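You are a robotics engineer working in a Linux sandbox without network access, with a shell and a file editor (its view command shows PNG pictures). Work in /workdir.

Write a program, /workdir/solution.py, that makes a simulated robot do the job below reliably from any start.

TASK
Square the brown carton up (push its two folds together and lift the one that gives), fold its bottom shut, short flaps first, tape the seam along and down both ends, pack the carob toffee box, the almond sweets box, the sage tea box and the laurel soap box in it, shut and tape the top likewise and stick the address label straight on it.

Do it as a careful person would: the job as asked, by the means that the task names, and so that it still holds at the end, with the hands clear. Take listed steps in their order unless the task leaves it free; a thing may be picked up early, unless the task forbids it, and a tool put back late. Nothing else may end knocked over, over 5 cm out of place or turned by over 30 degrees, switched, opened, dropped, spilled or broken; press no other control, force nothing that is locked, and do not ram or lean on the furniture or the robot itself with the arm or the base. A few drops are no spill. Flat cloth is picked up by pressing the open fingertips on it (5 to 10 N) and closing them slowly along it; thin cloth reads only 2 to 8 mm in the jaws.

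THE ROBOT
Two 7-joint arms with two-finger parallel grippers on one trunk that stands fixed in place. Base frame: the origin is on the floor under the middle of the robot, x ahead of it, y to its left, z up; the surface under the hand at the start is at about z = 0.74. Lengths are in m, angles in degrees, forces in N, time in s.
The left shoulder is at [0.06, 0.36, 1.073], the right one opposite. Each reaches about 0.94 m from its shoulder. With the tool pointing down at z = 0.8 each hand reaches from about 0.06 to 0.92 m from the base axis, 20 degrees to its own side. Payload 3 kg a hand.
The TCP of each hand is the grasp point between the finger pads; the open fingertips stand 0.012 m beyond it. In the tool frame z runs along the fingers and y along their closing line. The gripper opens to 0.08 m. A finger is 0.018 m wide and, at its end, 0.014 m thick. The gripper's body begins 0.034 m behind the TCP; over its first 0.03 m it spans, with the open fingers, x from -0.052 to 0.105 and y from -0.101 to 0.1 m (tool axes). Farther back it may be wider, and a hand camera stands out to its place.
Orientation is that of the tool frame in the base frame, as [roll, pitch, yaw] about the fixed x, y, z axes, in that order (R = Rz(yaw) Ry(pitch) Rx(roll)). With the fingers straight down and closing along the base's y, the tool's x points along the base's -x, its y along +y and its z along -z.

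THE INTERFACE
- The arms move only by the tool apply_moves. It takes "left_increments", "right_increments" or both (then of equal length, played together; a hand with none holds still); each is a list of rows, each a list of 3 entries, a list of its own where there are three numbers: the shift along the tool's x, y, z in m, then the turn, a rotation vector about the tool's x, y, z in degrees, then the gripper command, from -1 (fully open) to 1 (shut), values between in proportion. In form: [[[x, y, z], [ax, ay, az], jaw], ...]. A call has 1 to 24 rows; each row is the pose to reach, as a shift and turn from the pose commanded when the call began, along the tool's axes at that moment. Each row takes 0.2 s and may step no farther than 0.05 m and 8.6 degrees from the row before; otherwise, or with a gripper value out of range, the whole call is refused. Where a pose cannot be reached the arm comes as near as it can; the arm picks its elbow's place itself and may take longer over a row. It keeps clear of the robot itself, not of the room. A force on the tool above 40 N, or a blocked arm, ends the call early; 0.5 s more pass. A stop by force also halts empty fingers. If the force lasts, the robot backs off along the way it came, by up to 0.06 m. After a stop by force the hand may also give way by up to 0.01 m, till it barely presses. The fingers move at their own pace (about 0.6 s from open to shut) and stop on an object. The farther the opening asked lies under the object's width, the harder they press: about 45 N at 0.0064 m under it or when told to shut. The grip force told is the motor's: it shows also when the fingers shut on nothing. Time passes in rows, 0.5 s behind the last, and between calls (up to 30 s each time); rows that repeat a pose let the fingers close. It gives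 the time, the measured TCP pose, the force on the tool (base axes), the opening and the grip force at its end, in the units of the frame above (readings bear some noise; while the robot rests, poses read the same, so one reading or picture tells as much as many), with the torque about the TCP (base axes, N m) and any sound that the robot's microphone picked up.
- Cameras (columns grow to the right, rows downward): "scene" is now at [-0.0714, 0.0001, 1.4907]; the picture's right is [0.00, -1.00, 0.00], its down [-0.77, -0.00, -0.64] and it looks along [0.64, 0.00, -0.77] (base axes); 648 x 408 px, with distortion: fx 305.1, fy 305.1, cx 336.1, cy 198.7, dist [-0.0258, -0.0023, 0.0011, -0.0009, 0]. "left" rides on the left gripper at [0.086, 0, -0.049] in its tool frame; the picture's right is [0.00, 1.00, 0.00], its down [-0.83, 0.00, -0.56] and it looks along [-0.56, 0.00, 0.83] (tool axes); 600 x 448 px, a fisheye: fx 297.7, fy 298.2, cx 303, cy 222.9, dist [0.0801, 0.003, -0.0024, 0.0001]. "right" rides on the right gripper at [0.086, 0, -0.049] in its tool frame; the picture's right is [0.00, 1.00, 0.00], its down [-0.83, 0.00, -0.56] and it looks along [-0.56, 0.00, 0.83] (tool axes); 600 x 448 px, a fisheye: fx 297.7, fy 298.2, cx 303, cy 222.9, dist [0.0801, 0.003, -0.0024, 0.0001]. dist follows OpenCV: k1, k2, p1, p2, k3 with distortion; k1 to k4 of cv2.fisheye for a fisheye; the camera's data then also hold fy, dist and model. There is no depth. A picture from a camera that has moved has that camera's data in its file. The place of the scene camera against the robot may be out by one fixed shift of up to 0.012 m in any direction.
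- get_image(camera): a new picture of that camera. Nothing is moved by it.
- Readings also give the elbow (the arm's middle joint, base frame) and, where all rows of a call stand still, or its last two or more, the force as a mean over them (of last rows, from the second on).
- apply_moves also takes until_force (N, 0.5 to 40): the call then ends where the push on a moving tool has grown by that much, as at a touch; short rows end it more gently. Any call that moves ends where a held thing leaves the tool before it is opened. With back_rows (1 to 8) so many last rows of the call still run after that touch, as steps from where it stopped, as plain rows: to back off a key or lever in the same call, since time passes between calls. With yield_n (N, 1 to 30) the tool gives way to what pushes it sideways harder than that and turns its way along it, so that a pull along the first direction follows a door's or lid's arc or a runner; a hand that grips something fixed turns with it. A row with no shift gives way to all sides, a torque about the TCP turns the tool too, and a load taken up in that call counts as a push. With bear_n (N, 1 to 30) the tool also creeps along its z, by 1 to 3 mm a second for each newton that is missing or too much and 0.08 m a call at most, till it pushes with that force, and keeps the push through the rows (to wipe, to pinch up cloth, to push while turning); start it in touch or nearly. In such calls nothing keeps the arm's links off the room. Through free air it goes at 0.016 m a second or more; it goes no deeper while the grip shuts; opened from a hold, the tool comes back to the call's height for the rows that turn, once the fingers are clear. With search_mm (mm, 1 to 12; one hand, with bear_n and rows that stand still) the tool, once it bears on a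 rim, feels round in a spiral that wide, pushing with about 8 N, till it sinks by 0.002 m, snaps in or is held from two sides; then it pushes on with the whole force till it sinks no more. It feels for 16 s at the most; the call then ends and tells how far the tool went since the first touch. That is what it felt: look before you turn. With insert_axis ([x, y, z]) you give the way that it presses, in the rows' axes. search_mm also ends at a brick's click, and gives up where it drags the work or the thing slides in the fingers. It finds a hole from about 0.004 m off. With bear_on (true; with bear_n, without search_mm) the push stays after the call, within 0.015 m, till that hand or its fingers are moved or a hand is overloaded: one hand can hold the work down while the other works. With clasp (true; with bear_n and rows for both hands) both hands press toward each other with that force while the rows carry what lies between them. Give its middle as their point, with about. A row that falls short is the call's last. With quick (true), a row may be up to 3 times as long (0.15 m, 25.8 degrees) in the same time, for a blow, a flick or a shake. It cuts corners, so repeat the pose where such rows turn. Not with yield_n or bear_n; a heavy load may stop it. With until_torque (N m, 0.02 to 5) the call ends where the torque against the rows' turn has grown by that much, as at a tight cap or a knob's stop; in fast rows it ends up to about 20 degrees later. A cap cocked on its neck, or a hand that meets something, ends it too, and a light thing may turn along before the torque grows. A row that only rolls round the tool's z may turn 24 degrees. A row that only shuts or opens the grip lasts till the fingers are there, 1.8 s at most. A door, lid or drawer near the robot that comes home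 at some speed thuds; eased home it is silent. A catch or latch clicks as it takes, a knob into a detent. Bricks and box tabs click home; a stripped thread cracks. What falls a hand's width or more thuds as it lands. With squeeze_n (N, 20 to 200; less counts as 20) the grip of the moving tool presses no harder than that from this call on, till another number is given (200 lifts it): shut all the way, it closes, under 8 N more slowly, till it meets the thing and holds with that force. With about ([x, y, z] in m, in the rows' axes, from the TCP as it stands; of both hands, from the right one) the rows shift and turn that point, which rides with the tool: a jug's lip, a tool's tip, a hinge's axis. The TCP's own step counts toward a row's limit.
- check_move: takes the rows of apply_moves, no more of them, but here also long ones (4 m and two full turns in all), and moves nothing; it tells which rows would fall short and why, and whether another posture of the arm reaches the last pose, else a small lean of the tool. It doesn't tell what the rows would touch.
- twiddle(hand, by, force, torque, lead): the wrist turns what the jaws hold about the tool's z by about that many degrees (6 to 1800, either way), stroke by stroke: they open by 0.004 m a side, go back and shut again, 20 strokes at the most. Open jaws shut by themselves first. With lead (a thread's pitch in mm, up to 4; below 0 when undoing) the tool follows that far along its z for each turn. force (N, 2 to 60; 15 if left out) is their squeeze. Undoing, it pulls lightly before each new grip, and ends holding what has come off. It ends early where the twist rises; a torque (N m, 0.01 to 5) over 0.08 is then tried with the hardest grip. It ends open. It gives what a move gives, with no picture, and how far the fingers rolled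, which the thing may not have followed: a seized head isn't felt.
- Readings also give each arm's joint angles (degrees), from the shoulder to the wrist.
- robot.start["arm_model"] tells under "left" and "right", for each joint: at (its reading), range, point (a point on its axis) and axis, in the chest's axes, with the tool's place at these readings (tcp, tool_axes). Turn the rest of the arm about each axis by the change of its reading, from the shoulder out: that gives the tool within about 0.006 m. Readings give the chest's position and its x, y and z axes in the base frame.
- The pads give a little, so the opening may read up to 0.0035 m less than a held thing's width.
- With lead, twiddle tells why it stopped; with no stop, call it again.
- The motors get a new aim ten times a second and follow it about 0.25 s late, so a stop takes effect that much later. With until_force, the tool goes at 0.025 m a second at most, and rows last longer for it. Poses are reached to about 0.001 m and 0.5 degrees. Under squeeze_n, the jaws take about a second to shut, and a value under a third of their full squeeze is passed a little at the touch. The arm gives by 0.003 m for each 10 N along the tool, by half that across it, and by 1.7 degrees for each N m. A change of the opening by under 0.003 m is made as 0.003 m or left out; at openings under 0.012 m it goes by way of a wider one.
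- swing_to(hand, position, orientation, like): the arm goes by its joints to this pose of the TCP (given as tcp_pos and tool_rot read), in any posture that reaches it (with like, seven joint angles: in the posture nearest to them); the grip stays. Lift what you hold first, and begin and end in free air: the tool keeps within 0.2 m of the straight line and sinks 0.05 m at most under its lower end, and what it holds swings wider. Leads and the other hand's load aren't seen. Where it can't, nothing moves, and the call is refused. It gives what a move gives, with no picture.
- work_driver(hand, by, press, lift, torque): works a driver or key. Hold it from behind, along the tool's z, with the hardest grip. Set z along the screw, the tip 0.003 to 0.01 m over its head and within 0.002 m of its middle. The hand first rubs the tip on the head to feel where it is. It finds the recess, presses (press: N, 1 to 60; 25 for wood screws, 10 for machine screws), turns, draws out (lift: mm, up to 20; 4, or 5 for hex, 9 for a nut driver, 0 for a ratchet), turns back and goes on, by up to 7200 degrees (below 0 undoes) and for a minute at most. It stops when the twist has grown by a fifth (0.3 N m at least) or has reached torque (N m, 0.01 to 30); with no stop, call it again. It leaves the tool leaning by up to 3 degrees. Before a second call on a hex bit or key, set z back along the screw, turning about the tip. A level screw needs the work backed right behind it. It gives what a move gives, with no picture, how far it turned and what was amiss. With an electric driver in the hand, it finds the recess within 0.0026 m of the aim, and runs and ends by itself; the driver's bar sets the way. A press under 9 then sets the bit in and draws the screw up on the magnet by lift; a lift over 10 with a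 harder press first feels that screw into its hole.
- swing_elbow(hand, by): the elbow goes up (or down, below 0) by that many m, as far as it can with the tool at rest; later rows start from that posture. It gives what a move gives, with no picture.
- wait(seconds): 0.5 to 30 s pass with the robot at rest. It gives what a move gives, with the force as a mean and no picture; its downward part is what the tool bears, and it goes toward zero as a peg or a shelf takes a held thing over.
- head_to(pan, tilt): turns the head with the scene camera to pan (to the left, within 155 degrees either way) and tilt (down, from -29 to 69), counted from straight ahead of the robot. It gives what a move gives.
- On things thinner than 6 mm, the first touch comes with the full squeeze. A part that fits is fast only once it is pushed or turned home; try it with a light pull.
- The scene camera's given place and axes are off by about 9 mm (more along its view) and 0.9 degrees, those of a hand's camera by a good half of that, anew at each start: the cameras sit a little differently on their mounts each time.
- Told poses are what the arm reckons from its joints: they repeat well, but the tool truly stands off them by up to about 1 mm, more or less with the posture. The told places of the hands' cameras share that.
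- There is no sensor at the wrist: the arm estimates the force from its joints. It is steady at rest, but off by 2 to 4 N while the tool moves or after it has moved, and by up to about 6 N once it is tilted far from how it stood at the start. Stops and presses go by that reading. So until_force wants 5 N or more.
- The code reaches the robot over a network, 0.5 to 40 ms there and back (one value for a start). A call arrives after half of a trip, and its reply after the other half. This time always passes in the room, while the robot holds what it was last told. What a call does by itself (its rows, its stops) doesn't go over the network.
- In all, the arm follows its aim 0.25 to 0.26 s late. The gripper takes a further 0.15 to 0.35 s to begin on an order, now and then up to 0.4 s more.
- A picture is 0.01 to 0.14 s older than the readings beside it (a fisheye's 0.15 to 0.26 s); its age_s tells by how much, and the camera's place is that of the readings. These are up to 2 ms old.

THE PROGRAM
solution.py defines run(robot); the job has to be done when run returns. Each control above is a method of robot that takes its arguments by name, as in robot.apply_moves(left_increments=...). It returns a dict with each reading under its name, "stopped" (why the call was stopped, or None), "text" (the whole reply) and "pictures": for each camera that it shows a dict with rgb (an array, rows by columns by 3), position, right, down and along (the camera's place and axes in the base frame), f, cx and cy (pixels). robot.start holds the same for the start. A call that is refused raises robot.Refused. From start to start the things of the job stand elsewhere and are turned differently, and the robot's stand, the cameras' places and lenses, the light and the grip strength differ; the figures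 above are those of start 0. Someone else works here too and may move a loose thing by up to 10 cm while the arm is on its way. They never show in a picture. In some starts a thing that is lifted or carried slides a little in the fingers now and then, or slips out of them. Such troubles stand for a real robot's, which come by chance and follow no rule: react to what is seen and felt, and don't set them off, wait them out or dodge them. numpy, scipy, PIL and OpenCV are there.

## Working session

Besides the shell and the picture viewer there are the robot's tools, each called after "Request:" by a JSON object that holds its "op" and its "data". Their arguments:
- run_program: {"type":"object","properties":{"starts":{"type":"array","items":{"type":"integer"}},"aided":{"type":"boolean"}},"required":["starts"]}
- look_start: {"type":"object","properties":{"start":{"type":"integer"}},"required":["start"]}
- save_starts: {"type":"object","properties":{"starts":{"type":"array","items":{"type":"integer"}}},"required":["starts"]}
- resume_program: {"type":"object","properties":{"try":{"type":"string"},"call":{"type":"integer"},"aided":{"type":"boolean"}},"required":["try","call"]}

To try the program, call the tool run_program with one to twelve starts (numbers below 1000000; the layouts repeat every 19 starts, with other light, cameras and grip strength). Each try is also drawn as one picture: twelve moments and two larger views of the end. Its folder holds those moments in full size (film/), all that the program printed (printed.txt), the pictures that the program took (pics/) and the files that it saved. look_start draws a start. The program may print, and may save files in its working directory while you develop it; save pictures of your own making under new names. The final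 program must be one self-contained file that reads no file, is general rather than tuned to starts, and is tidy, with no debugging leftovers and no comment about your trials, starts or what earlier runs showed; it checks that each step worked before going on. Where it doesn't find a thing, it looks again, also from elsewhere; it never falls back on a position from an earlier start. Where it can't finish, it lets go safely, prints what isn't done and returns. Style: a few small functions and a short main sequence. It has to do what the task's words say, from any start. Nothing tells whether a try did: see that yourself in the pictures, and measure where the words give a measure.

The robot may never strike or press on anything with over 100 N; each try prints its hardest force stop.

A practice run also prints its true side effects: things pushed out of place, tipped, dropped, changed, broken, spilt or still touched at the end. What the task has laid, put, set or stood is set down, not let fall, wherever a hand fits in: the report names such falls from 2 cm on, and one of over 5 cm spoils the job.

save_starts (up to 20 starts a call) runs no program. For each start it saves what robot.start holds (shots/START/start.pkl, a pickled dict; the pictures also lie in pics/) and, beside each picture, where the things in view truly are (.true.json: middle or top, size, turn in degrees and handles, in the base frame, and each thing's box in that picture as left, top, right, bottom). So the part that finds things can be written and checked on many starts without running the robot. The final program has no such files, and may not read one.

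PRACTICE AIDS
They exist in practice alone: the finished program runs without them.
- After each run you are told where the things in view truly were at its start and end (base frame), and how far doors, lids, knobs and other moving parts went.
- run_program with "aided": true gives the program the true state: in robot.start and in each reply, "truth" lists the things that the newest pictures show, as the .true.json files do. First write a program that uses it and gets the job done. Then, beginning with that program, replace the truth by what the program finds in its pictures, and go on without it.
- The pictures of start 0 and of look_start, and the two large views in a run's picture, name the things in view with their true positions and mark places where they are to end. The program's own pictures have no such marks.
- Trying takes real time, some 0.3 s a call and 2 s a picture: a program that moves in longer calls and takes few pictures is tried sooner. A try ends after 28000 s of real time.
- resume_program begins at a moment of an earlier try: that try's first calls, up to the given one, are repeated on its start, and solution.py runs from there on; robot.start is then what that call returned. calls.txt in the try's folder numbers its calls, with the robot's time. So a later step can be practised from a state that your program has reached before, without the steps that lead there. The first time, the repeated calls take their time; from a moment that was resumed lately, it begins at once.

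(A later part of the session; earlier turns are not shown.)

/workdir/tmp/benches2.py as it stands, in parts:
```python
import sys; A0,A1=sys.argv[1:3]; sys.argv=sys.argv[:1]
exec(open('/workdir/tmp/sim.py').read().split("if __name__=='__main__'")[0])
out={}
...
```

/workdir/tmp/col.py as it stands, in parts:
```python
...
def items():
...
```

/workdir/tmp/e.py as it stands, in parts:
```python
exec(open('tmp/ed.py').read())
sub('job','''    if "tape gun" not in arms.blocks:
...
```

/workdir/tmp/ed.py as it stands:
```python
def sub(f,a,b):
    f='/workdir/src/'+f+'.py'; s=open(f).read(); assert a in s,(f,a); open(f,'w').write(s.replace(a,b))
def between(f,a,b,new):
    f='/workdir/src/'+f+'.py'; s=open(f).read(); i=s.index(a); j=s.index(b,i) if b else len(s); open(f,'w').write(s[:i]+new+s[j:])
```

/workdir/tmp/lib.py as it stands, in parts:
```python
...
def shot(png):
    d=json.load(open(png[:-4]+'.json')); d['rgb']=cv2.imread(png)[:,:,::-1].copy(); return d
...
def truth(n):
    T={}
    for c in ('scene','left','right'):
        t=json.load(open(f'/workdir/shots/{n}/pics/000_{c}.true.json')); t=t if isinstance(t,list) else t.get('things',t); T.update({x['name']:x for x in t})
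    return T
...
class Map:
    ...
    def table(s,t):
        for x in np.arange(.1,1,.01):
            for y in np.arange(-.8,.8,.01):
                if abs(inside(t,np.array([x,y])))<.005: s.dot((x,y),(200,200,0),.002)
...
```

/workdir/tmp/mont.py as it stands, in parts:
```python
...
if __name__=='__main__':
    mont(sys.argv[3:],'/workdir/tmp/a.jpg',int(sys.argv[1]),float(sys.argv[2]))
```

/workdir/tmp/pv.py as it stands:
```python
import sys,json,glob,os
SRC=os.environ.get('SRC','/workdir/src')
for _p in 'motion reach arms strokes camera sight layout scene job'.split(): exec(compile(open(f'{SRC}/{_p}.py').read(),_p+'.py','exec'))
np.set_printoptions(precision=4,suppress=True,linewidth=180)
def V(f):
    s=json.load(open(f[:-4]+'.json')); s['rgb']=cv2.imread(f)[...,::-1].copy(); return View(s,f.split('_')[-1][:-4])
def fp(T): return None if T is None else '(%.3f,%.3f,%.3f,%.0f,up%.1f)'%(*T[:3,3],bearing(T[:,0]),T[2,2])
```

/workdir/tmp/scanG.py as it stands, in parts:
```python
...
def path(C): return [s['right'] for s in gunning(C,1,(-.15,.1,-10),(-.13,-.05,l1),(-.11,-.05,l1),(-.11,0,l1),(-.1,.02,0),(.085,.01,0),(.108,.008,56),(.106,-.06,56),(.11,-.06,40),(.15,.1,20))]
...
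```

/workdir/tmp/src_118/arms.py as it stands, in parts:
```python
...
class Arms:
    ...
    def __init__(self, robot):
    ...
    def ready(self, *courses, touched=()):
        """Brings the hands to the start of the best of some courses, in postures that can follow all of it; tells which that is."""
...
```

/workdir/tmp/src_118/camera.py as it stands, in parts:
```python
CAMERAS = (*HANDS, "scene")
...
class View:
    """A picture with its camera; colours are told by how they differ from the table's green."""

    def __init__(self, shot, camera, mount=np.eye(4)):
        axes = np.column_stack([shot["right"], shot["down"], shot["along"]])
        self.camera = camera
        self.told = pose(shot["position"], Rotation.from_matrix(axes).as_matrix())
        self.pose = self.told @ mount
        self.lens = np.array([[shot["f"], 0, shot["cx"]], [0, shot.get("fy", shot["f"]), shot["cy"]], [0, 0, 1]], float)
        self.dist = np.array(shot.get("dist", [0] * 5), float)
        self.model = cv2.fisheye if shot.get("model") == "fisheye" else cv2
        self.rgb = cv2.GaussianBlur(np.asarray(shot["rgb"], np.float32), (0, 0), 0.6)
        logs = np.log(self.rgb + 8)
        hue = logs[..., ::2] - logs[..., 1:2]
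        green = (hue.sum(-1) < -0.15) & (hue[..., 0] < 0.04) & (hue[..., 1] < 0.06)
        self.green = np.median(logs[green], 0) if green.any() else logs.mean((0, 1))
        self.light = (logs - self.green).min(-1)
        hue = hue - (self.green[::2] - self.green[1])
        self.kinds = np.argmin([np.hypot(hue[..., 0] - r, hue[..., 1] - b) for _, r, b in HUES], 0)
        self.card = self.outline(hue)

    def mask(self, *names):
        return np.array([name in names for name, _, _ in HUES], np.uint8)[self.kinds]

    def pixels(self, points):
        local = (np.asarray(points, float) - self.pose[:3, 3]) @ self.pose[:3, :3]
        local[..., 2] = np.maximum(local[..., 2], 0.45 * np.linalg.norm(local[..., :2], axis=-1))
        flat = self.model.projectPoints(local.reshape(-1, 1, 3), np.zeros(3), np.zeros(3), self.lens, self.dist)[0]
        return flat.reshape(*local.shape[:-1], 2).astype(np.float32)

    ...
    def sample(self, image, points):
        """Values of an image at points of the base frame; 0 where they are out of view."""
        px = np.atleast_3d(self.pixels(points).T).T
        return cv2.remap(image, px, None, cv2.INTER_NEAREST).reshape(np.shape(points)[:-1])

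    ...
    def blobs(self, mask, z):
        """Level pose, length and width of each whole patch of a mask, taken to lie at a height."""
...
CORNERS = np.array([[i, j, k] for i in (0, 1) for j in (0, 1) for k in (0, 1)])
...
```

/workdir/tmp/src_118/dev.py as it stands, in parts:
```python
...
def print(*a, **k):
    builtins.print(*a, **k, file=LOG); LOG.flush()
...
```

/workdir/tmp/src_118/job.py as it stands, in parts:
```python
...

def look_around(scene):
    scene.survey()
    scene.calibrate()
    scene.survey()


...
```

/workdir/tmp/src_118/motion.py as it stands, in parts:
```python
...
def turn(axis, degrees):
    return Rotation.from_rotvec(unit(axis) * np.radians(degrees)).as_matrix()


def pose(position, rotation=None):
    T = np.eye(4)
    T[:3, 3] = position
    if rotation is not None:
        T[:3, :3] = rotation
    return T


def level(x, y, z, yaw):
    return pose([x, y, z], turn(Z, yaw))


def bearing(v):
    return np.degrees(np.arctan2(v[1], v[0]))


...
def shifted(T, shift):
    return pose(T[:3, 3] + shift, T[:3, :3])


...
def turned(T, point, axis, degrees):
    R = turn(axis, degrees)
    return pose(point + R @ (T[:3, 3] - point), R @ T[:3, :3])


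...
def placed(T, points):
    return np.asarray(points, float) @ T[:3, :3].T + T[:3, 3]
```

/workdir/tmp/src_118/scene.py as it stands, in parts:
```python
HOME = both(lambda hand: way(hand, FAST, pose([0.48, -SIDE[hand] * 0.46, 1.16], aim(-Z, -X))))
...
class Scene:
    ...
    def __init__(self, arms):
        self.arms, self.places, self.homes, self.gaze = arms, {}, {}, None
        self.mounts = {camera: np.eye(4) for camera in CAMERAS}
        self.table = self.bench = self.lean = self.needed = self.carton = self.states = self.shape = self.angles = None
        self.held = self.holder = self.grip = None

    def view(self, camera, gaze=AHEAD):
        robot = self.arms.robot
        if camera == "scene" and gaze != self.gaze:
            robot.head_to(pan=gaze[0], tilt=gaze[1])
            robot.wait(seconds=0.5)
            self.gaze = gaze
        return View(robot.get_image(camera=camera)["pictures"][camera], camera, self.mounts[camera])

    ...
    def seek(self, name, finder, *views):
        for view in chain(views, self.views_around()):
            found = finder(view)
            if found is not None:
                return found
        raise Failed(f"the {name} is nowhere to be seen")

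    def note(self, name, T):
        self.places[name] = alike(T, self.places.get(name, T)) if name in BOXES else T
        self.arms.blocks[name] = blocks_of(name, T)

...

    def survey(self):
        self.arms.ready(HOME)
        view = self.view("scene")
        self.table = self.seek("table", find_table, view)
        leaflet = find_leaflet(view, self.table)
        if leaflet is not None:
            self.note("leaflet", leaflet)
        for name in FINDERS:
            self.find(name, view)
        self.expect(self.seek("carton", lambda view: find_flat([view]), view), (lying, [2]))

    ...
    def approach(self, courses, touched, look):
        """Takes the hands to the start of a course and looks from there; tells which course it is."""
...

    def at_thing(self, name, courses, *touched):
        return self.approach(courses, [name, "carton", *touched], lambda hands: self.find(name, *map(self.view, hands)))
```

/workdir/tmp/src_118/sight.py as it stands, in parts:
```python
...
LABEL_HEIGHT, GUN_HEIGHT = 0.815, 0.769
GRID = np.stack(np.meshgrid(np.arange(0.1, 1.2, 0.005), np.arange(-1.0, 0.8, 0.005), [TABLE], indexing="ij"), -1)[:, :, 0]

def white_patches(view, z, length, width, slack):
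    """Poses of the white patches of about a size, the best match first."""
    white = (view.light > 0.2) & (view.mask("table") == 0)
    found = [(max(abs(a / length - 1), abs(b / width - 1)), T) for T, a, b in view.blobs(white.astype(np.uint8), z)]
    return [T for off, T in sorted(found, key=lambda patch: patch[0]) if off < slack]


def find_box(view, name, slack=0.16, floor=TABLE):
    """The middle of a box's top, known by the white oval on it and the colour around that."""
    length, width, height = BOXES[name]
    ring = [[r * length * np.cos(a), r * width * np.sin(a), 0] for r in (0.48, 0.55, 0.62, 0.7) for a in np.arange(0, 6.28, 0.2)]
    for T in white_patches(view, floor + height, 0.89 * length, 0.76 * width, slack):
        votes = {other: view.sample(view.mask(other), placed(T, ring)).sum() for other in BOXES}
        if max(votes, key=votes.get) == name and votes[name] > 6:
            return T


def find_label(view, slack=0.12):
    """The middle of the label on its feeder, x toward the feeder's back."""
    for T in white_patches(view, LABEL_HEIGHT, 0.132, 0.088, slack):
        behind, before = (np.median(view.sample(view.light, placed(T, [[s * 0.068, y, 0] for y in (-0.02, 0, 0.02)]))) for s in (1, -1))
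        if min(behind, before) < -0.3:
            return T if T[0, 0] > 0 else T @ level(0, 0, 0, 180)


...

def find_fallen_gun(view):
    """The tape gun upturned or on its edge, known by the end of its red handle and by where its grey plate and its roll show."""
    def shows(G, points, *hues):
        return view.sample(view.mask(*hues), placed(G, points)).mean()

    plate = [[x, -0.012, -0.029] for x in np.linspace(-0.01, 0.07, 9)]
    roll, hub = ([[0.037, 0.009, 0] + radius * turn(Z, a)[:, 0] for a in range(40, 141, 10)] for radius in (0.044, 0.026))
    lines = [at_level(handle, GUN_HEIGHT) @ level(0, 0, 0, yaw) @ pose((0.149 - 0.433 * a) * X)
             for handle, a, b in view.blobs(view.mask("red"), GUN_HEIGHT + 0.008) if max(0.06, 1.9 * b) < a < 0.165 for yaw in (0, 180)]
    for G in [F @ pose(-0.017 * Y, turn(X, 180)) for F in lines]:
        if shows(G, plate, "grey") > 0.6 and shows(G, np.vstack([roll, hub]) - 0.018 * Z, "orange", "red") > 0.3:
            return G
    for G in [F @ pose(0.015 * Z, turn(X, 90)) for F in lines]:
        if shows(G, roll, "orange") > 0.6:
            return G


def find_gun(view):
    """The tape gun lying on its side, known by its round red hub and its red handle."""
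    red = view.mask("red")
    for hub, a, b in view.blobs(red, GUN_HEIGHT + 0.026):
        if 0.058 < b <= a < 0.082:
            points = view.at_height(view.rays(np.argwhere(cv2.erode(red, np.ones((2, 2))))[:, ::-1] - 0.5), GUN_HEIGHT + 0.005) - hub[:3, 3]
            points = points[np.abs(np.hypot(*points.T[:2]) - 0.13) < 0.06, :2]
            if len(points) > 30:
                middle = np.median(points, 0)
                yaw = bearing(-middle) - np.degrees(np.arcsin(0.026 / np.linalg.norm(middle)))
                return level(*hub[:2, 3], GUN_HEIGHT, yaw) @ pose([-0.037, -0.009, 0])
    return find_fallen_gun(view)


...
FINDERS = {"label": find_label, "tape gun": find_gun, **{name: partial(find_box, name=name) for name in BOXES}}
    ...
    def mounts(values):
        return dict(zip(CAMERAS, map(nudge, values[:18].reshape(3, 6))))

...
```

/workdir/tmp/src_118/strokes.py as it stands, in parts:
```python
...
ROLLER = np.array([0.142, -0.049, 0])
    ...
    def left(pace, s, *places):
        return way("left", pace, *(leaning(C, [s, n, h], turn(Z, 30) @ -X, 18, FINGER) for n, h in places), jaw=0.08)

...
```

Request:
{"op": "save_starts", "data": {"starts": [1060,1061,1062,1063,1064,1065,1066,1067,1068,1069,1070,1071,1072,1073,1074,1075,1076,1077,1078,1079]}}

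```text
shots/1060: start.pkl, pics/000_scene.true.json, pics/000_right.true.json, pics/000_left.true.json
shots/1061: start.pkl, pics/000_scene.true.json, pics/000_right.true.json, pics/000_left.true.json
shots/1062: start.pkl, pics/000_scene.true.json, pics/000_right.true.json, pics/000_left.true.json
shots/1063: start.pkl, pics/000_scene.true.json, pics/000_right.true.json, pics/000_left.true.json
shots/1064: start.pkl, pics/000_scene.true.json, pics/000_right.true.json, pics/000_left.true.json
shots/1065: start.pkl, pics/000_scene.true.json, pics/000_right.true.json, pics/000_left.true.json
shots/1066: start.pkl, pics/000_scene.true.json, pics/000_right.true.json, pics/000_left.true.json
shots/1067: start.pkl, pics/000_scene.true.json, pics/000_right.true.json, pics/000_left.true.json
shots/1068: start.pkl, pics/000_scene.true.json, pics/000_right.true.json, pics/000_left.true.json
shots/1069: start.pkl, pics/000_scene.true.json, pics/000_right.true.json, pics/000_left.true.json
shots/1070: start.pkl, pics/000_scene.true.json, pics/000_right.true.json, pics/000_left.true.json
shots/1071: start.pkl, pics/000_scene.true.json, pics/000_right.true.json, pics/000_left.true.json
shots/1072: start.pkl, pics/000_scene.true.json, pics/000_right.true.json, pics/000_left.true.json
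shots/1073: start.pkl, pics/000_scene.true.json, pics/000_right.true.json, pics/000_left.true.json
shots/1074: start.pkl, pics/000_scene.true.json, pics/000_right.true.json, pics/000_left.true.json
shots/1075: start.pkl, pics/000_scene.true.json, pics/000_right.true.json, pics/000_left.true.json
shots/1076: start.pkl, pics/000_scene.true.json, pics/000_right.true.json, pics/000_left.true.json
shots/1077: start.pkl, pics/000_scene.true.json, pics/000_right.true.json, pics/000_left.true.json
shots/1078: start.pkl, pics/000_scene.true.json, pics/000_right.true.json, pics/000_left.true.json
shots/1079: start.pkl, pics/000_scene.true.json, pics/000_right.true.json, pics/000_left.true.json
```

```bash
cd /workdir && export OMP_NUM_THREADS=1 && python3 - <<'E'
exec(open('tmp/ed.py').read())
sub('camera','''    def __init__(self, shot, camera, mount=np.eye(4)):''','''    def __init__(self, shot, camera, mount=np.eye(4), gains=1):''')
sub('camera','''np.asarray(shot["rgb"], np.float32), (0, 0)''','''np.asarray(shot["rgb"], np.float32) * np.float32(gains), (0, 0)''')
sub('sight','''def white_patches(''','''def white_balance(view):
    """Gains that take a camera's colour cast away; the greenest large part of what lies before the robot is the table."""
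    before = GRID[50:140:2, 50:280:2]
    colours = np.column_stack([view.sample(view.rgb[..., k], before).ravel() for k in range(3)])
    colours = colours[colours.min(1) > 20]
    ratios = colours / colours[:, 1:2]
    magenta = np.log(ratios).sum(1)
    return [0.856, 1, 0.865] / np.median(ratios[magenta < np.percentile(magenta, 25) + 0.05], 0)


def white_patches(''')
sub('scene','''        self.table = self.bench''','''        self.gains = {camera: 1 for camera in CAMERAS}
        self.table = self.bench''')
sub('scene','''camera, self.mounts[camera])''','''camera, self.mounts[camera], self.gains[camera])''')
sub('scene','''    def survey(self):
        self.arms.ready(HOME)
''','''    def survey(self):
        self.arms.ready(HOME)
        self.gains = {camera: gains * white_balance(self.view(camera)) for camera, gains in self.gains.items()}
''')
E
cat > tmp/casts.py <<'E'
exec(open('/workdir/tmp/pv.py').read())
seen={}
for d in sorted(glob.glob('runs/*_start*'))+sorted(glob.glob('shots/*')):
    s=d.split('start')[-1].split('/')[-1]
    if os.path.exists(d+'/pics/000_right.png') and s.isdigit(): seen.setdefault(int(s),d)
R=[]
for s,d in sorted(seen.items()):
    for c in ('left','right','scene'):
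        f=f'{d}/pics/000_{c}.png'; v=V(f); g=white_balance(v); raw=cv2.imread(f)[...,1].astype(np.float32)
        t=cv2.erode(v.mask('table'),np.ones((5,5)))>0; hp=raw-cv2.blur(raw,(3,3))
        gx=lambda i:np.percentile(np.hypot(*np.gradient(i)),99.7)
        R.append((f,g[0],g[2],np.exp(v.green[1])-8,np.abs(hp[t]).mean() if t.any() else 0,gx(raw)/gx(cv2.GaussianBlur(raw,(0,0),2)),(raw>250).mean(),g[0]*g[2],t.mean()))
A=np.array([r[1:] for r in R]); print(len(seen),'gR gB level noise sharp sat tint table'); print(np.percentile(A,[0,1,5,50,95,99,100],axis=0))
for k in (0,2,3,4,5,6):
    o=np.argsort(A[:,k]); print('col',k)
    for j in [*o[:3],*o[-3:]]: print('  ',R[j][0].replace('/pics/000',''),A[j].round(2))
E
python3 tmp/casts.py
```

```text
159 gR gB level noise sharp sat tint table
[[  0.777    0.8982  80.7055   0.5374   1.7497   0.       0.9235   0.0488]
 [  0.9202   0.9244  98.9411   0.626    1.8075   0.       0.9463   0.1155]
 [  0.9451   0.9461 105.7313   0.702    1.9507   0.       0.9614   0.1384]
 [  1.0052   1.0017 127.0309   1.1421   2.5732   0.       1.0067   0.3791]
 [  1.0688   1.0733 152.7672   1.7774   3.2143   0.0254   1.0611   0.4665]
 [  1.0964   1.099  165.6329   1.914    3.3488   0.0535   1.0804   0.4994]
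 [  1.1234   1.2183 175.9602   2.0666   3.4768   0.1178   1.1024   0.5071]]
col 0
   runs/119_start125_right.png [ 0.78  1.22 80.71  0.8   3.04  0.    0.95  0.05]
   shots/1049_left.png [  0.87   1.1  121.47   1.02   3.05   0.     0.95   0.47]
   shots/1017_scene.png [  0.91   1.06 113.83   0.72   2.45   0.     0.96   0.15]
   runs/114_start98_scene.png [  1.1    0.92 136.93   0.89   2.32   0.02   1.02   0.19]
   shots/1019_left.png [  1.1    0.93 140.14   1.09   2.59   0.     1.03   0.42]
   shots/6_left.png [  1.12   0.9  149.24   0.8    2.35   0.     1.01   0.4 ]
col 2
   runs/119_start125_right.png [ 0.78  1.22 80.71  0.8   3.04  0.    0.95  0.05]
   shots/0_scene.png [ 0.99  1.02 89.76  0.85  2.64  0.    1.01  0.16]
   shots/1026_scene.png [ 1.05  1.02 90.3   0.77  2.6   0.    1.08  0.14]
   shots/1040_left.png [  1.05   0.96 171.8    0.99   2.77   0.03   1.01   0.35]
   runs/119_start124_left.png [  1.01   0.96 172.75   0.98   2.68   0.08   0.97   0.43]
   shots/1024_right.png [  1.03   0.99 175.96   0.99   2.35   0.05   1.02   0.46]
col 3
   shots/1027_right.png [  0.98   1.04 148.     0.54   1.87   0.     1.02   0.41]
   shots/1066_right.png [ 0.98  1.   96.42  0.55  2.37  0.    0.98  0.39]
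   runs/119_start120_right.png [  1.05   0.95 137.88   0.59   2.31   0.     1.     0.39]
   shots/1008_scene.png [  0.99   1.01 121.27   1.98   3.15   0.01   1.01   0.15]
   shots/18_scene.png [  0.99   1.05 126.56   2.03   2.91   0.     1.04   0.2 ]
   shots/1072_scene.png [  1.06   0.96 112.29   2.07   3.27   0.     1.02   0.23]
col 4
   shots/1020_left.png [  1.01   0.99 136.63   0.8    1.75   0.     1.     0.49]
   shots/1074_right.png [  1.04   0.98 142.4    1.25   1.8    0.     1.02   0.41]
   shots/1062_right.png [  1.05   0.94 153.43   1.54   1.8    0.01   0.99   0.42]
   runs/118_start128_scene.png [  0.96   1.04 119.49   1.7    3.38   0.     1.     0.17]
   shots/1053_right.png [  1.     0.99 118.16   1.66   3.4    0.     0.99   0.35]
   shots/1073_right.png [  1.03   1.   132.77   1.49   3.48   0.     1.03   0.4 ]
col 5
   runs/119_start120_right.png [  1.05   0.95 137.88   0.59   2.31   0.     1.     0.39]
   runs/118_start116_scene.png [  0.99   0.98 105.58   1.09   2.79   0.     0.97   0.14]
   runs/118_start116_right.png [  1.01   0.97 113.31   0.7    2.73   0.     0.98   0.4 ]
   runs/119_start124_left.png [  1.01   0.96 172.75   0.98   2.68   0.08   0.97   0.43]
   runs/119_start125_scene.png [  1.04   1.02 153.83   1.23   2.85   0.09   1.06   0.2 ]
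   shots/1052_scene.png [  1.04   1.01 162.91   1.68   3.24   0.12   1.04   0.16]
col 6
   shots/1003_left.png [  0.95   0.97 116.65   0.92   2.41   0.     0.92   0.49]
   runs/097_start80_left.png [  0.96   0.98 131.42   1.21   2.21   0.     0.94   0.44]
   shots/1010_left.png [  0.98   0.96 127.03   0.9    3.11   0.     0.94   0.37]
   shots/18_right.png [  1.05   1.04 136.64   1.24   2.78   0.     1.09   0.39]
   shots/1039_left.png [  1.05   1.04 125.59   0.84   2.33   0.     1.09   0.46]
   shots/1039_scene.png [  1.06   1.04 127.66   1.18   2.41   0.01   1.1    0.18]
```

```bash
cd /workdir && export OMP_NUM_THREADS=1 && python3 - <<'E'
exec(open('tmp/ed.py').read())
sub('scene','''        self.gains = {camera: gains * white_balance(self.view(camera)) for camera, gains in self.gains.items()}
''','')
sub('scene','''    def survey(self):
''','''    def balance(self):
        self.gains = {camera: gains * white_balance(self.view(camera)) for camera, gains in self.gains.items()}

    def survey(self):
''')
sub('job','''def look_around(scene):
''','''def look_around(scene):
    scene.balance()
''')
between('sight','def white_patches(','def find_box(','''def white_patches(view, z, length, width, slack):
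    """Poses of the white patches of about a size, the best match first; then with other ideas of how light white is."""
    for least in (0.2, 0.3, 0.4, 0.5, 0.1):
        white = (view.light > least) & (view.mask("table") == 0)
        found = [(max(abs(a / length - 1), abs(b / width - 1)), T) for T, a, b in view.blobs(white.astype(np.uint8), z)]
        yield from [T for off, T in sorted(found, key=lambda patch: patch[0]) if off < slack]


''')
between('scene','    def at_thing(',None,'''    def at_thing(self, name, courses, *touched):
        """A thing that does not show from the start of the course is looked for from elsewhere, once, and then gone for."""
        def look(hands):
            seen = [T for T in map(FINDERS[name], map(self.view, hands)) if T is not None]
            if not seen and not from_afar:
                from_afar.append(self.seek(name, FINDERS[name]))
            self.note(name, (seen or from_afar)[0])

        from_afar = []
        return self.approach(courses, [name, "carton", *touched], look)
''')
E
cat > tmp/lab.py <<'E'
exec(open('/workdir/tmp/pv.py').read())
def num(f): return int(f.split('/')[-1].split('_')[0])
def VB(f):
    c=f.split('_')[-1][:-4]; s=json.load(open(f[:-4]+'.json')); s['rgb']=cv2.imread(f)[...,::-1].copy()
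    return View(s,c,gains=white_balance(V(os.path.dirname(f)+f'/000_{c}.png')))
if __name__=='__main__':
  for d in sorted(glob.glob('runs/*_start*')):
    if d[5:8] not in ('094','097','103','114','118','119'): continue
    for f in sorted(glob.glob(d+'/pics/*left.png'),key=num)[-3:-2]:
        v=VB(f); o=[]
        for least in (.1,.2,.3,.4,.5):
            w=((v.light>least)&(v.mask('table')==0)).astype(np.uint8)
            b=sorted(v.blobs(w,LABEL_HEIGHT),key=lambda t:max(abs(t[1]/.132-1),abs(t[2]/.088-1)))[:1]
            o+=['%.0f,%.0f,%.0f %.0fx%.0f'%(*1000*T[:2,3],bearing(T[:,0])%180,1000*a,1000*b) for T,a,b in b]
        print(d[5:].replace('start',''),find_label(v) is not None,' | '.join(o))
E
python3 tmp/lab.py
```

```text
097_74 True 563,-44,169 129x100 | 565,-40,162 130x88 | 565,-40,162 130x87 | 565,-40,162 129x87 | 565,-40,162 128x86
097_75 True 690,79,155 127x100 | 691,78,155 129x88 | 691,78,155 128x87 | 691,78,155 127x86 | 691,78,154 126x84
097_76 True 648,3,151 131x95 | 648,3,150 130x93 | 647,0,154 131x87 | 647,0,154 130x86 | 647,1,154 128x85
097_77 True 668,-49,0 135x101 | 669,-48,179 137x92 | 669,-47,179 136x90 | 669,-47,179 136x89 | 669,-47,179 134x88
097_78 True 530,85,5 127x95 | 531,89,179 128x86 | 531,89,179 127x86 | 531,89,179 126x85 | 531,89,179 125x85
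097_79 True 529,91,1 131x101 | 530,91,1 132x89 | 530,91,1 132x88 | 530,91,1 131x87 | 531,91,4 127x84
097_80 True 528,130,4 125x90 | 529,132,1 126x84 | 528,132,1 125x84 | 528,132,1 124x83 | 528,132,1 123x82
097_81 True 592,66,11 125x96 | 592,66,12 125x94 | 593,67,10 127x84 | 593,67,11 126x84 | 593,67,11 125x83
097_82 False 405,-158,23 102x66 | -2733,-585,140 163x118 | 276,-422,84 53x44 | 170,-249,12 115x16
097_83 True 636,77,177 124x98 | 637,79,173 125x90 | 637,78,176 125x85 | 637,77,176 124x85 | 637,77,177 123x84
097_84 True 604,59,2 134x90 | 604,60,2 134x90 | 604,60,2 133x89 | 604,60,2 132x88 | 604,60,2 131x87
097_85 True 591,234,169 139x93 | 591,234,169 138x92 | 591,234,169 137x91 | 591,234,169 136x90 | 622,231,94 87x61
103_86 True 628,47,16 128x99 | 628,49,13 128x93 | 628,48,15 129x89 | 629,47,16 128x85 | 629,47,16 128x84
103_87 True 587,16,7 125x96 | 587,18,5 126x90 | 588,15,8 126x84 | 588,15,8 125x83 | 588,16,8 124x82
103_88 True 680,40,167 129x100 | 680,38,167 131x92 | 681,40,166 131x88 | 681,40,166 130x87 | 681,39,166 129x85
103_89 True 599,187,178 133x96 | 599,185,2 134x89
103_90 True 554,98,162 128x99 | 554,96,165 128x93 | 554,96,164 128x91 | 555,98,162 128x86 | 555,98,162 127x84
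103_91 True 584,-59,177 130x94 | 584,-62,180 131x87 | 584,-62,180 130x86 | 584,-62,180 129x85 | 585,-62,179 126x84
103_92 False 329,-663,64 92x51 | 83,-1882,56 171x52 | 565,-752,110 96x22 | 217,-3432,172 83x17
103_93 True 555,-41,167 129x100 | 556,-40,164 129x94 | 558,-38,161 130x87 | 557,-38,162 129x87 | 557,-37,161 129x86
103_94 True 693,64,154 135x90 | 693,64,154 135x89 | 693,64,154 134x88 | 693,64,154 132x87
103_95 True 651,1,150 132x97 | 650,0,152 132x93 | 650,-1,153 132x89 | 650,-1,153 132x88 | 650,-1,153 131x87
103_96 True 666,-44,2 132x97 | 667,-43,180 133x89 | 667,-42,179 133x88 | 666,-42,180 132x87 | 667,-43,180 131x86
103_97 True 545,77,4 136x106 | 547,82,175 138x92 | 547,82,174 137x91 | 547,82,175 136x90 | 547,82,174 135x89
114_100 True 589,72,10 127x92 | 590,70,12 128x86 | 590,70,12 127x85 | 590,70,12 126x84 | 590,70,13 125x83
114_101 True 744,-36,10 130x102 | 745,-36,9 133x89 | 745,-36,9 132x88 | 745,-36,10 132x87 | 745,-36,10 131x87
114_102 True 642,84,0 132x102 | 642,86,178 133x96 | 643,83,1 134x89 | 643,83,1 133x88 | 643,83,1 132x87
114_103 True 599,63,4 124x96 | 599,61,7 125x89 | 600,63,4 126x84 | 600,63,4 125x83 | 824,-82,113 139x93
114_104 True 593,235,168 139x108 | 595,237,166 140x99 | 595,235,168 141x94 | 595,235,168 140x93 | 595,235,169 139x93
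114_105 True 623,47,16 120x95 | 624,47,16 122x83 | 623,47,16 122x82 | 624,47,16 121x81 | 623,47,17 120x80
114_106 True 594,20,7 130x103 | 594,22,4 131x96 | 596,20,7 132x89 | 596,20,8 132x88 | 596,20,7 131x87
114_107 True 676,39,163 124x89 | 676,38,164 123x86 | 676,36,166 124x82 | 676,37,166 123x81 | 676,37,166 122x80
114_108 True 602,177,178 129x94 | 603,174,1 130x87 | 603,174,1 129x87 | 603,174,2 129x86 | 603,175,1 128x85
114_109 False -2777,-323,64 164x31 | -67,-106,8 121x59 | 200,-461,78 107x74 | 115,-255,13 126x21
114_98 True 541,83,179 132x102 | 542,83,180 134x90 | 542,83,0 134x88 | 542,83,180 132x87 | 548,82,3 113x82
114_99 True 531,128,1 125x98 | 532,128,2 127x87 | 532,128,1 126x86 | 532,128,1 125x85 | 532,128,1 124x83
118_110 False 255,-891,65 132x60 | 665,-611,126 109x56 | 176,-1301,60 70x36 | 684,-354,132 73x35 | -861,-1848,52 1447x40
118_111 True 492,290,33 124x95 | 492,292,31 124x91 | 492,292,31 125x87 | 493,291,32 125x83 | 493,291,32 124x82
118_112 True 562,-44,167 130x101 | 563,-45,168 133x89 | 563,-45,168 132x88 | 563,-45,168 131x87 | 563,-45,168 130x87
118_113 True 694,64,151 133x95 | 693,62,154 134x88 | 693,62,154 132x87 | 693,62,154 132x86 | 693,62,154 130x85
118_114 True 648,6,150 130x94 | 647,3,154 131x87 | 647,3,154 130x86 | 647,3,154 129x86 | 647,4,154 128x85
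118_115 True 677,-47,178 138x107 | 677,-44,176 139x100 | 678,-47,179 140x93 | 678,-47,179 139x92 | 678,-47,179 138x91
118_116 True 533,81,180 132x105 | 535,81,1 135x92 | 535,81,0 134x91 | 534,81,1 133x90 | 534,81,1 132x90
118_117 True 535,82,179 131x100 | 535,81,0 130x98 | 536,82,0 132x87 | 536,82,180 131x87 | 536,82,0 130x85
118_118 True 544,127,177 136x100 | 545,125,1 137x93 | 545,125,1 136x92 | 545,125,1 135x91 | 545,125,1 134x90
118_119 True 596,71,10 134x103 | 597,71,11 136x91 | 597,71,11 135x90 | 597,71,11 134x89 | 596,72,11 132x87
118_128 True 557,82,161 132x101 | 558,81,162 134x89 | 558,81,162 134x88 | 558,81,162 133x87 | 558,81,162 131x86
118_147 True 549,84,163 134x104 | 550,83,163 136x91 | 550,83,163 136x90 | 550,83,163 135x89
119_120 True 747,-28,8 132x102 | 748,-28,8 135x89 | 748,-28,8 134x88 | 748,-28,8 133x88 | 748,-28,8 133x87
119_121 True 630,80,0 128x101 | 631,80,1 131x89 | 631,80,1 130x88 | 631,80,0 130x87 | 631,80,1 129x86
119_122 True 596,60,2 125x98 | 597,60,3 128x86 | 597,60,3 127x85 | 597,60,2 127x85 | 597,60,3 126x84
119_123 True 594,239,167 129x99 | 594,237,170 130x92 | 595,239,168 131x86 | 595,239,168 130x85 | 595,239,168 129x85
119_124 True 630,51,15 133x103 | 630,54,12 134x96 | 632,52,16 134x88
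119_125 False 273,-1056,69 164x69 | 165,-1590,64 94x60 | -45,53,104 114x98 | -33,-133,146 53x39 | 442,115,104 53x31
119_126 True 681,48,164 130x99 | 681,46,166 131x89 | 681,46,166 131x88 | 681,47,166 130x88 | 681,47,166 129x87
119_127 True 601,184,1 129x101 | 601,186,180 131x93 | 602,184,1 131x88 | 602,185,2 131x87 | 602,185,2 129x86
119_129 True 587,-62,180 139x92 | 587,-62,180 138x92 | 587,-62,180 138x91 | 587,-62,180 138x90 | 587,-62,180 136x90
119_130 True 490,290,32 130x86 | 490,290,32 130x86 | 490,290,32 129x85 | 490,290,32 129x85 | 490,290,32 128x83
119_131 True 561,-37,167 130x102 | 561,-37,166 130x102 | 561,-40,170 132x94 | 562,-38,167 132x88 | 562,-38,167 132x87
119_132 True 695,69,153 134x101 | 695,68,155 136x92 | 696,68,154 136x91 | 696,68,154 135x90 | 695,68,155 133x88
```

```bash
cd /workdir && export OMP_NUM_THREADS=1 && grep -n "^ROLLER\|^GRIP\|^GUN_BALLS" -A1 src/*.py; sed -n 1,105p src/motion.py; grep -n "def overlooking" -A10 src/strokes.py
cat > tmp/gs.py <<'E'
exec(open('/workdir/tmp/lab.py').read().split("if __name__")[0])
import pickle
out=[]
ds=[d for d in sorted(glob.glob('runs/*')) if int(d[5:8])>=88 and os.path.exists(d+'/printed.txt') and '(right hand): the held thing left' in open(d+'/printed.txt').read()+(open(d+'/log.txt').read() if os.path.exists(d+'/log.txt') else '')]
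for d in ds[int(sys.argv[1])::2]:
    fs=sorted(glob.glob(d+'/pics/*.png'),key=num); ns={num(f):f for f in fs}
    for f in fs:
        n=num(f)
        if 'left' in f or n==0 or 'left' in ns.get(n-1,'') or 'left' in ns.get(n-2,'') or (n<250 and 'start' in d and len(fs)>140): continue
        if not os.path.exists(f[:-4]+'.json'): continue
        G=find_gun(V(f))
        if G is not None and G[2,2]<.5: out.append((f,G)); print(f,fp(G),flush=True)
pickle.dump(out,open(f'tmp/fallen{sys.argv[1]}.pkl','wb'))
E
(timeout 200 python3 tmp/gs.py 0 > tmp/g0.txt &  timeout 200 python3 tmp/gs.py 1 > tmp/g1.txt; wait); cat tmp/g0.txt tmp/g1.txt | sed 's/runs.//;s/pics.//' | awk '{split($1,a,"/"); c[a[1]]++} END{for(k in c) print k,c[k]}'
```

```text
src/strokes.py:201:ROLLER = np.array([0.142, -0.049, 0])
src/strokes.py:202:GRIP = pose([-0.024, -0.017, 0.004], aim(turn(Y, -6) @ -Z, -X))
src/strokes.py:203:GUN_BALLS = np.array([[x, -0.017, 0, 0.022] for x in (-0.135, -0.09)]
src/strokes.py-204-                     + [[x, y, 0, 0.031] for x, y in ((0.01, 0.009), (0.064, 0.009), (0.037, 0.036), (0.037, -0.018), (0.095, -0.02), (0.128, -0.036))])
import time
from functools import cache, partial, reduce
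from itertools import chain, groupby, product

import cv2
import numpy as np
from scipy.spatial.transform import Rotation

HANDS = ("left", "right")
SIDE = {"left": -1, "right": 1}
X, Y, Z = np.eye(3)
TABLE = 0.74
TIP, FINGER = 0.012, 0.009
LONG, WIDE, HIGH, FLAP, CARD = 0.102, 0.077, 0.091, 0.075, 0.004


class Failed(Exception):
    """A step of the job did not work."""


class GivenUp(Exception):
    """A step of the job did not work however often it was tried."""


def check(worked, trouble):
    if not worked:
        raise Failed(trouble)


def other_hand(hand):
    return HANDS[hand == "left"]


def unit(v):
    v = np.asarray(v, float)
    return v / np.linalg.norm(v)


def turn(axis, degrees):
    return Rotation.from_rotvec(unit(axis) * np.radians(degrees)).as_matrix()


def pose(position, rotation=None):
    T = np.eye(4)
    T[:3, 3] = position
    if rotation is not None:
        T[:3, :3] = rotation
    return T


def level(x, y, z, yaw):
    return pose([x, y, z], turn(Z, yaw))


def bearing(v):
    return np.degrees(np.arctan2(v[1], v[0]))


def aim(fingers, camera):
    """Tool rotation with the fingers along one direction and the camera toward another."""
    z = unit(fingers)
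    x = unit(np.asarray(camera, float) - z * np.dot(camera, z))
    return np.column_stack([x, np.cross(z, x), z])


def shifted(T, shift):
    return pose(T[:3, 3] + shift, T[:3, :3])


def at_level(T, z):
    return shifted(T, (z - T[2, 3]) * Z)


def turned(T, point, axis, degrees):
    R = turn(axis, degrees)
    return pose(point + R @ (T[:3, 3] - point), R @ T[:3, :3])


def tool_at(point, R, offset=(0, 0, TIP)):
    """Pose that brings a point of the tool (the fingertips, if not given) to a place."""
    return pose(np.asarray(point, float) - R @ np.asarray(offset, float), R)


def gap(A, B):
    """Distance in m and angle in degrees between two poses."""
    angle = Rotation.from_matrix(A[:3, :3].T @ B[:3, :3]).magnitude()
    return np.linalg.norm(A[:3, 3] - B[:3, 3]), np.degrees(angle)


def close(A, B, distance, angle):
    return all(np.less(gap(A, B), (distance, angle)))


def blend(A, B, share):
    spin = Rotation.from_matrix(A[:3, :3].T @ B[:3, :3]).as_rotvec()
    return pose(A[:3, 3] + share * (B[:3, 3] - A[:3, 3]),
                A[:3, :3] @ Rotation.from_rotvec(spin * share).as_matrix())


def leg(A, B, count):
    return [blend(A, B, (k + 1) / count) for k in range(count)]


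def placed(T, points):
    return np.asarray(points, float) @ T[:3, :3].T + T[:3, 3]
215:def overlooking(G):
216-    """Courses that each end with the right hand's camera over the tape gun."""
217-    return [way("right", FAST, pose([*G[:2, 3], 1.06] + 0.08 * side, aim(-Z, side))) for side in (-X, Y, X, -Y)]
218-
219-
220-def toppling(G, side):
221-    """The right fingers push over the tape gun that stands on its edge."""
222-    def tips(out, height):
223-        return at_level(pose(placed(G, [0.037, 0, side * out]), aim(-Z, -G[:3, 0])), TABLE + TIP + height)
224-
225-    return (way("right", FAST, tips(0, 0.27), jaw=0.022) + way("right", EASY, tips(0.075, 0.14))
103_start90 30
099_start84 2
103_start93 2
119_start121 25
097_start84 7
```

```bash
cd /workdir && export OMP_NUM_THREADS=1 && python3 - <<'E'
exec(open('tmp/ed.py').read())
between('sight','def find_fallen_gun(','def find_gun(','''def rings(x, y, radius, *heights):
    return np.array([[x, y, z] + radius * turn(Z, a)[:, 0] for a in range(0, 360, 20) for z in heights])


GUN_BODY = [("red", (CORNERS - 0.5) * [0.127, 0.022, 0.034] + [-0.077, -0.017, 0]),
            ("orange", rings(*ROLLER[:2], 0.011, -0.026, 0.026)), ("orange", rings(0.037, 0.009, 0.05, -0.025, 0.025))]
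GUN_FACE = [("red", rings(0.037, 0.009, 0.035, 0.026))]
GUN_BACK = [("red", rings(0.037, 0.009, 0.035, -0.026)),
            ("grey", np.array([[x, y, -0.029] for x, y in ((-0.012, -0.036), (0.15, -0.056), (0.15, -0.044), (0.07, 0.02), (-0.012, 0.02))]))]
FALLEN = [pose([0, 0, 0], turn(X, 180)), pose(0.015 * Z, turn(Y, -7) @ turn(X, 90)), pose(0.018 * Z, turn(Y, -17) @ turn(X, -90))]


def gun_likeness(view, masks, G):
    """How many pixels have the colour that the tape gun would give them in a pose, and how many have not."""
    face_shows = (view.pose[:3, 3] - G[:3, 3]) @ G[:3, 2] > 0
    parts = GUN_BACK + GUN_BODY + GUN_FACE if face_shows else GUN_BODY + GUN_BACK
    hulls = [cv2.convexHull(np.round(view.pixels(placed(G, points))).astype(np.int32)) for _, points in parts]
    x, y, width, height = cv2.boundingRect(np.clip(np.vstack(hulls), 0, np.array(masks.shape[::-1], np.int32) - 1))
    drawn = np.zeros((height, width), np.uint8)
    for (hue, _), hull in zip(parts, hulls):
        cv2.fillConvexPoly(drawn, hull - np.int32([x, y]), 1 + ("red", "orange", "grey").index(hue))
    agree = (drawn == masks[y:y + height, x:x + width])[drawn > 0]
    return np.array([agree.sum(), (~agree).sum()])


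def find_fallen_gun(view):
    """The pose, right way up, upturned or on edge, in which the tape gun would look most like a red patch and what is around that."""
    def worth(G):
        return gun_likeness(view, masks, G) @ [1, -0.7]

    def refined(G):
        for step in (0.012, 0.012, 0.012, 0.006, 0.006, 0.006, 0.003, 0.003, 0.002, 0.002):
            for way in (X, Y):
                G = max((shifted(G, s * step * turn(Z, bearing(G[:, 0])) @ way) for s in (0, 1, -1)), key=worth)
            G = max((turned(G, placed(G, 0.03 * X), Z, s * 600 * step) for s in (0, 1, -1)), key=worth)
        return G

    masks = view.mask("red") + 2 * view.mask("orange") + 3 * view.mask("grey")
    spots = [T[:2, 3] for T, a, b in view.blobs(view.mask("red"), GUN_HEIGHT + 0.008)
             if 0.05 < a < 0.25 and view.sample(view.mask("orange"), rings(*T[:2, 3], 1, 0) * 0 + np.vstack([rings(*T[:2, 3], 0.1, GUN_HEIGHT)])).any() or 0.05 < a < 0.25]
    guesses = [[level(*spot, GUN_HEIGHT, yaw) @ pose(along * X) @ lie for spot in spots for yaw in range(0, 360, 20) for along in (0.08, -0.03)]
               for lie in [np.eye(4), *FALLEN]]
    if spots:
        G = max((refined(max(some, key=worth)) for some in guesses), key=worth)
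        return G
''' + '\n\n')
E
cat > tmp/go.py <<'E'
exec(open('/workdir/tmp/lab.py').read().split("if __name__")[0])
def overlay(f,v,G,txt=''):
    i=cv2.imread(f); k=3; c=v.pixels(G[:3,3]); r=int(v.lens[0,0]*.19/np.linalg.norm(v.pose[:3,3]-G[:3,3]))
    i=cv2.getRectSubPix(i,(2*r,2*r),tuple(map(float,c))); k=150/r; i=cv2.resize(i,(300,300),interpolation=cv2.INTER_CUBIC)
    for h,p in GUN_BODY+GUN_BACK+GUN_FACE: cv2.polylines(i,[cv2.convexHull(((v.pixels(placed(G,p))-c+r)*k).astype(np.int32))],True,dict(red=(255,0,0),orange=(255,255,0),grey=(0,255,0))[h],1)
    cv2.putText(i,f.split('/')[1][:3]+' '+f.split('/')[-1][:5]+' '+txt,(2,12),0,.42,(0,0,255),1); return i
def sheet(ims,cols=6):
    while len(ims)%cols: ims.append(ims[0]*0)
    cv2.imwrite('/workdir/tmp/a.jpg',np.vstack([np.hstack(ims[k:k+cols]) for k in range(0,len(ims),cols)]))
if __name__=='__main__':
    import pickle,time
    old=dict(pickle.load(open('tmp/fallen0.pkl','rb'))+pickle.load(open('tmp/fallen1.pkl','rb')))
    fs=[f'runs/119_start121/pics/{n}.png' for n in '584_right 666_scene 672_right 677_right 690_scene 694_scene 700_scene 703_scene 778_right 781_scene 733_right 797_right'.split()]
    fs+=[f for f in old if '121' not in f and 'start90' not in f][:8]+[f for f in old if 'start90' in f][:4]
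    ims=[]
    for f in fs:
        v=V(f); t=time.time(); G=find_fallen_gun(v); t=time.time()-t
        if G is None: print(f,None); continue
        a,b=gun_likeness(v,v.mask("red") + 2 * v.mask("orange") + 3 * v.mask("grey"),G)
        print(f[5:].replace('pics/',''),fp(old.get(f)),fp(G),'%.2f %.1fs'%(a/(a+b),t)); ims.append(overlay(f,v,G,'%.2f'%(a/(a+b))))
    sheet(ims)
E
python3 tmp/go.py
```

```text
119_start121/584_right.png None (0.623,-0.543,0.769,153,up1.0) 0.58 0.1s
119_start121/666_scene.png (0.457,-0.691,0.769,108,up-1.0) (0.475,-0.697,0.769,104,up-1.0) 0.77 0.2s
119_start121/672_right.png (0.485,-0.682,0.769,103,up-1.0) (0.489,-0.689,0.769,104,up-1.0) 0.87 0.1s
119_start121/677_right.png (0.475,-0.674,0.769,103,up-1.0) (0.478,-0.680,0.769,102,up-1.0) 0.77 0.1s
119_start121/690_scene.png None (0.420,-0.717,0.787,-8,up0.0) 0.70 0.2s
119_start121/694_scene.png None (0.421,-0.719,0.787,-7,up0.0) 0.74 0.2s
119_start121/700_scene.png None (0.408,-0.709,0.787,-9,up0.0) 0.72 0.2s
119_start121/703_scene.png (0.559,-0.768,0.784,-35,up0.0) (0.252,-0.694,0.787,171,up0.0) 0.64 0.2s
119_start121/778_right.png None (0.356,-0.648,0.769,107,up-1.0) 0.51 0.1s
119_start121/781_scene.png None (0.300,-0.711,0.787,180,up0.0) 0.58 0.2s
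119_start121/733_right.png None (0.438,-0.696,0.787,-7,up0.0) 0.72 0.1s
runs/119_start121/pics/797_right.png None
097_start84/380_right.png (0.600,-0.647,0.769,31,up-1.0) (0.595,-0.656,0.769,31,up-1.0) 0.78 0.1s
097_start84/414_right.png (0.590,-0.639,0.769,30,up-1.0) (0.586,-0.649,0.769,30,up-1.0) 0.79 0.1s
097_start84/447_right.png (0.581,-0.632,0.769,28,up-1.0) (0.578,-0.640,0.769,27,up-1.0) 0.79 0.1s
097_start84/480_right.png (0.572,-0.623,0.769,27,up-1.0) (0.568,-0.631,0.769,27,up-1.0) 0.76 0.1s
097_start84/513_right.png (0.564,-0.615,0.769,25,up-1.0) (0.556,-0.623,0.769,24,up-1.0) 0.75 0.1s
097_start84/521_scene.png (0.542,-0.596,0.769,21,up-1.0) (0.541,-0.603,0.769,24,up-1.0) 0.73 0.1s
097_start84/546_right.png (0.556,-0.607,0.769,24,up-1.0) (0.555,-0.614,0.769,24,up-1.0) 0.78 0.1s
099_start84/384_right.png (0.607,-0.657,0.769,32,up-1.0) (0.604,-0.662,0.769,33,up-1.0) 0.75 0.1s
103_start90/361_scene.png (0.475,-0.841,0.769,125,up-1.0) (0.491,-0.859,0.769,124,up-1.0) 0.80 0.2s
103_start90/365_scene.png (0.475,-0.842,0.769,125,up-1.0) (0.491,-0.860,0.769,124,up-1.0) 0.81 0.2s
103_start90/371_scene.png (0.485,-0.858,0.769,124,up-1.0) (0.495,-0.873,0.769,124,up-1.0) 0.80 0.1s
103_start90/374_scene.png (0.467,-0.840,0.769,125,up-1.0) (0.483,-0.859,0.769,123,up-1.0) 0.81 0.1s
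```

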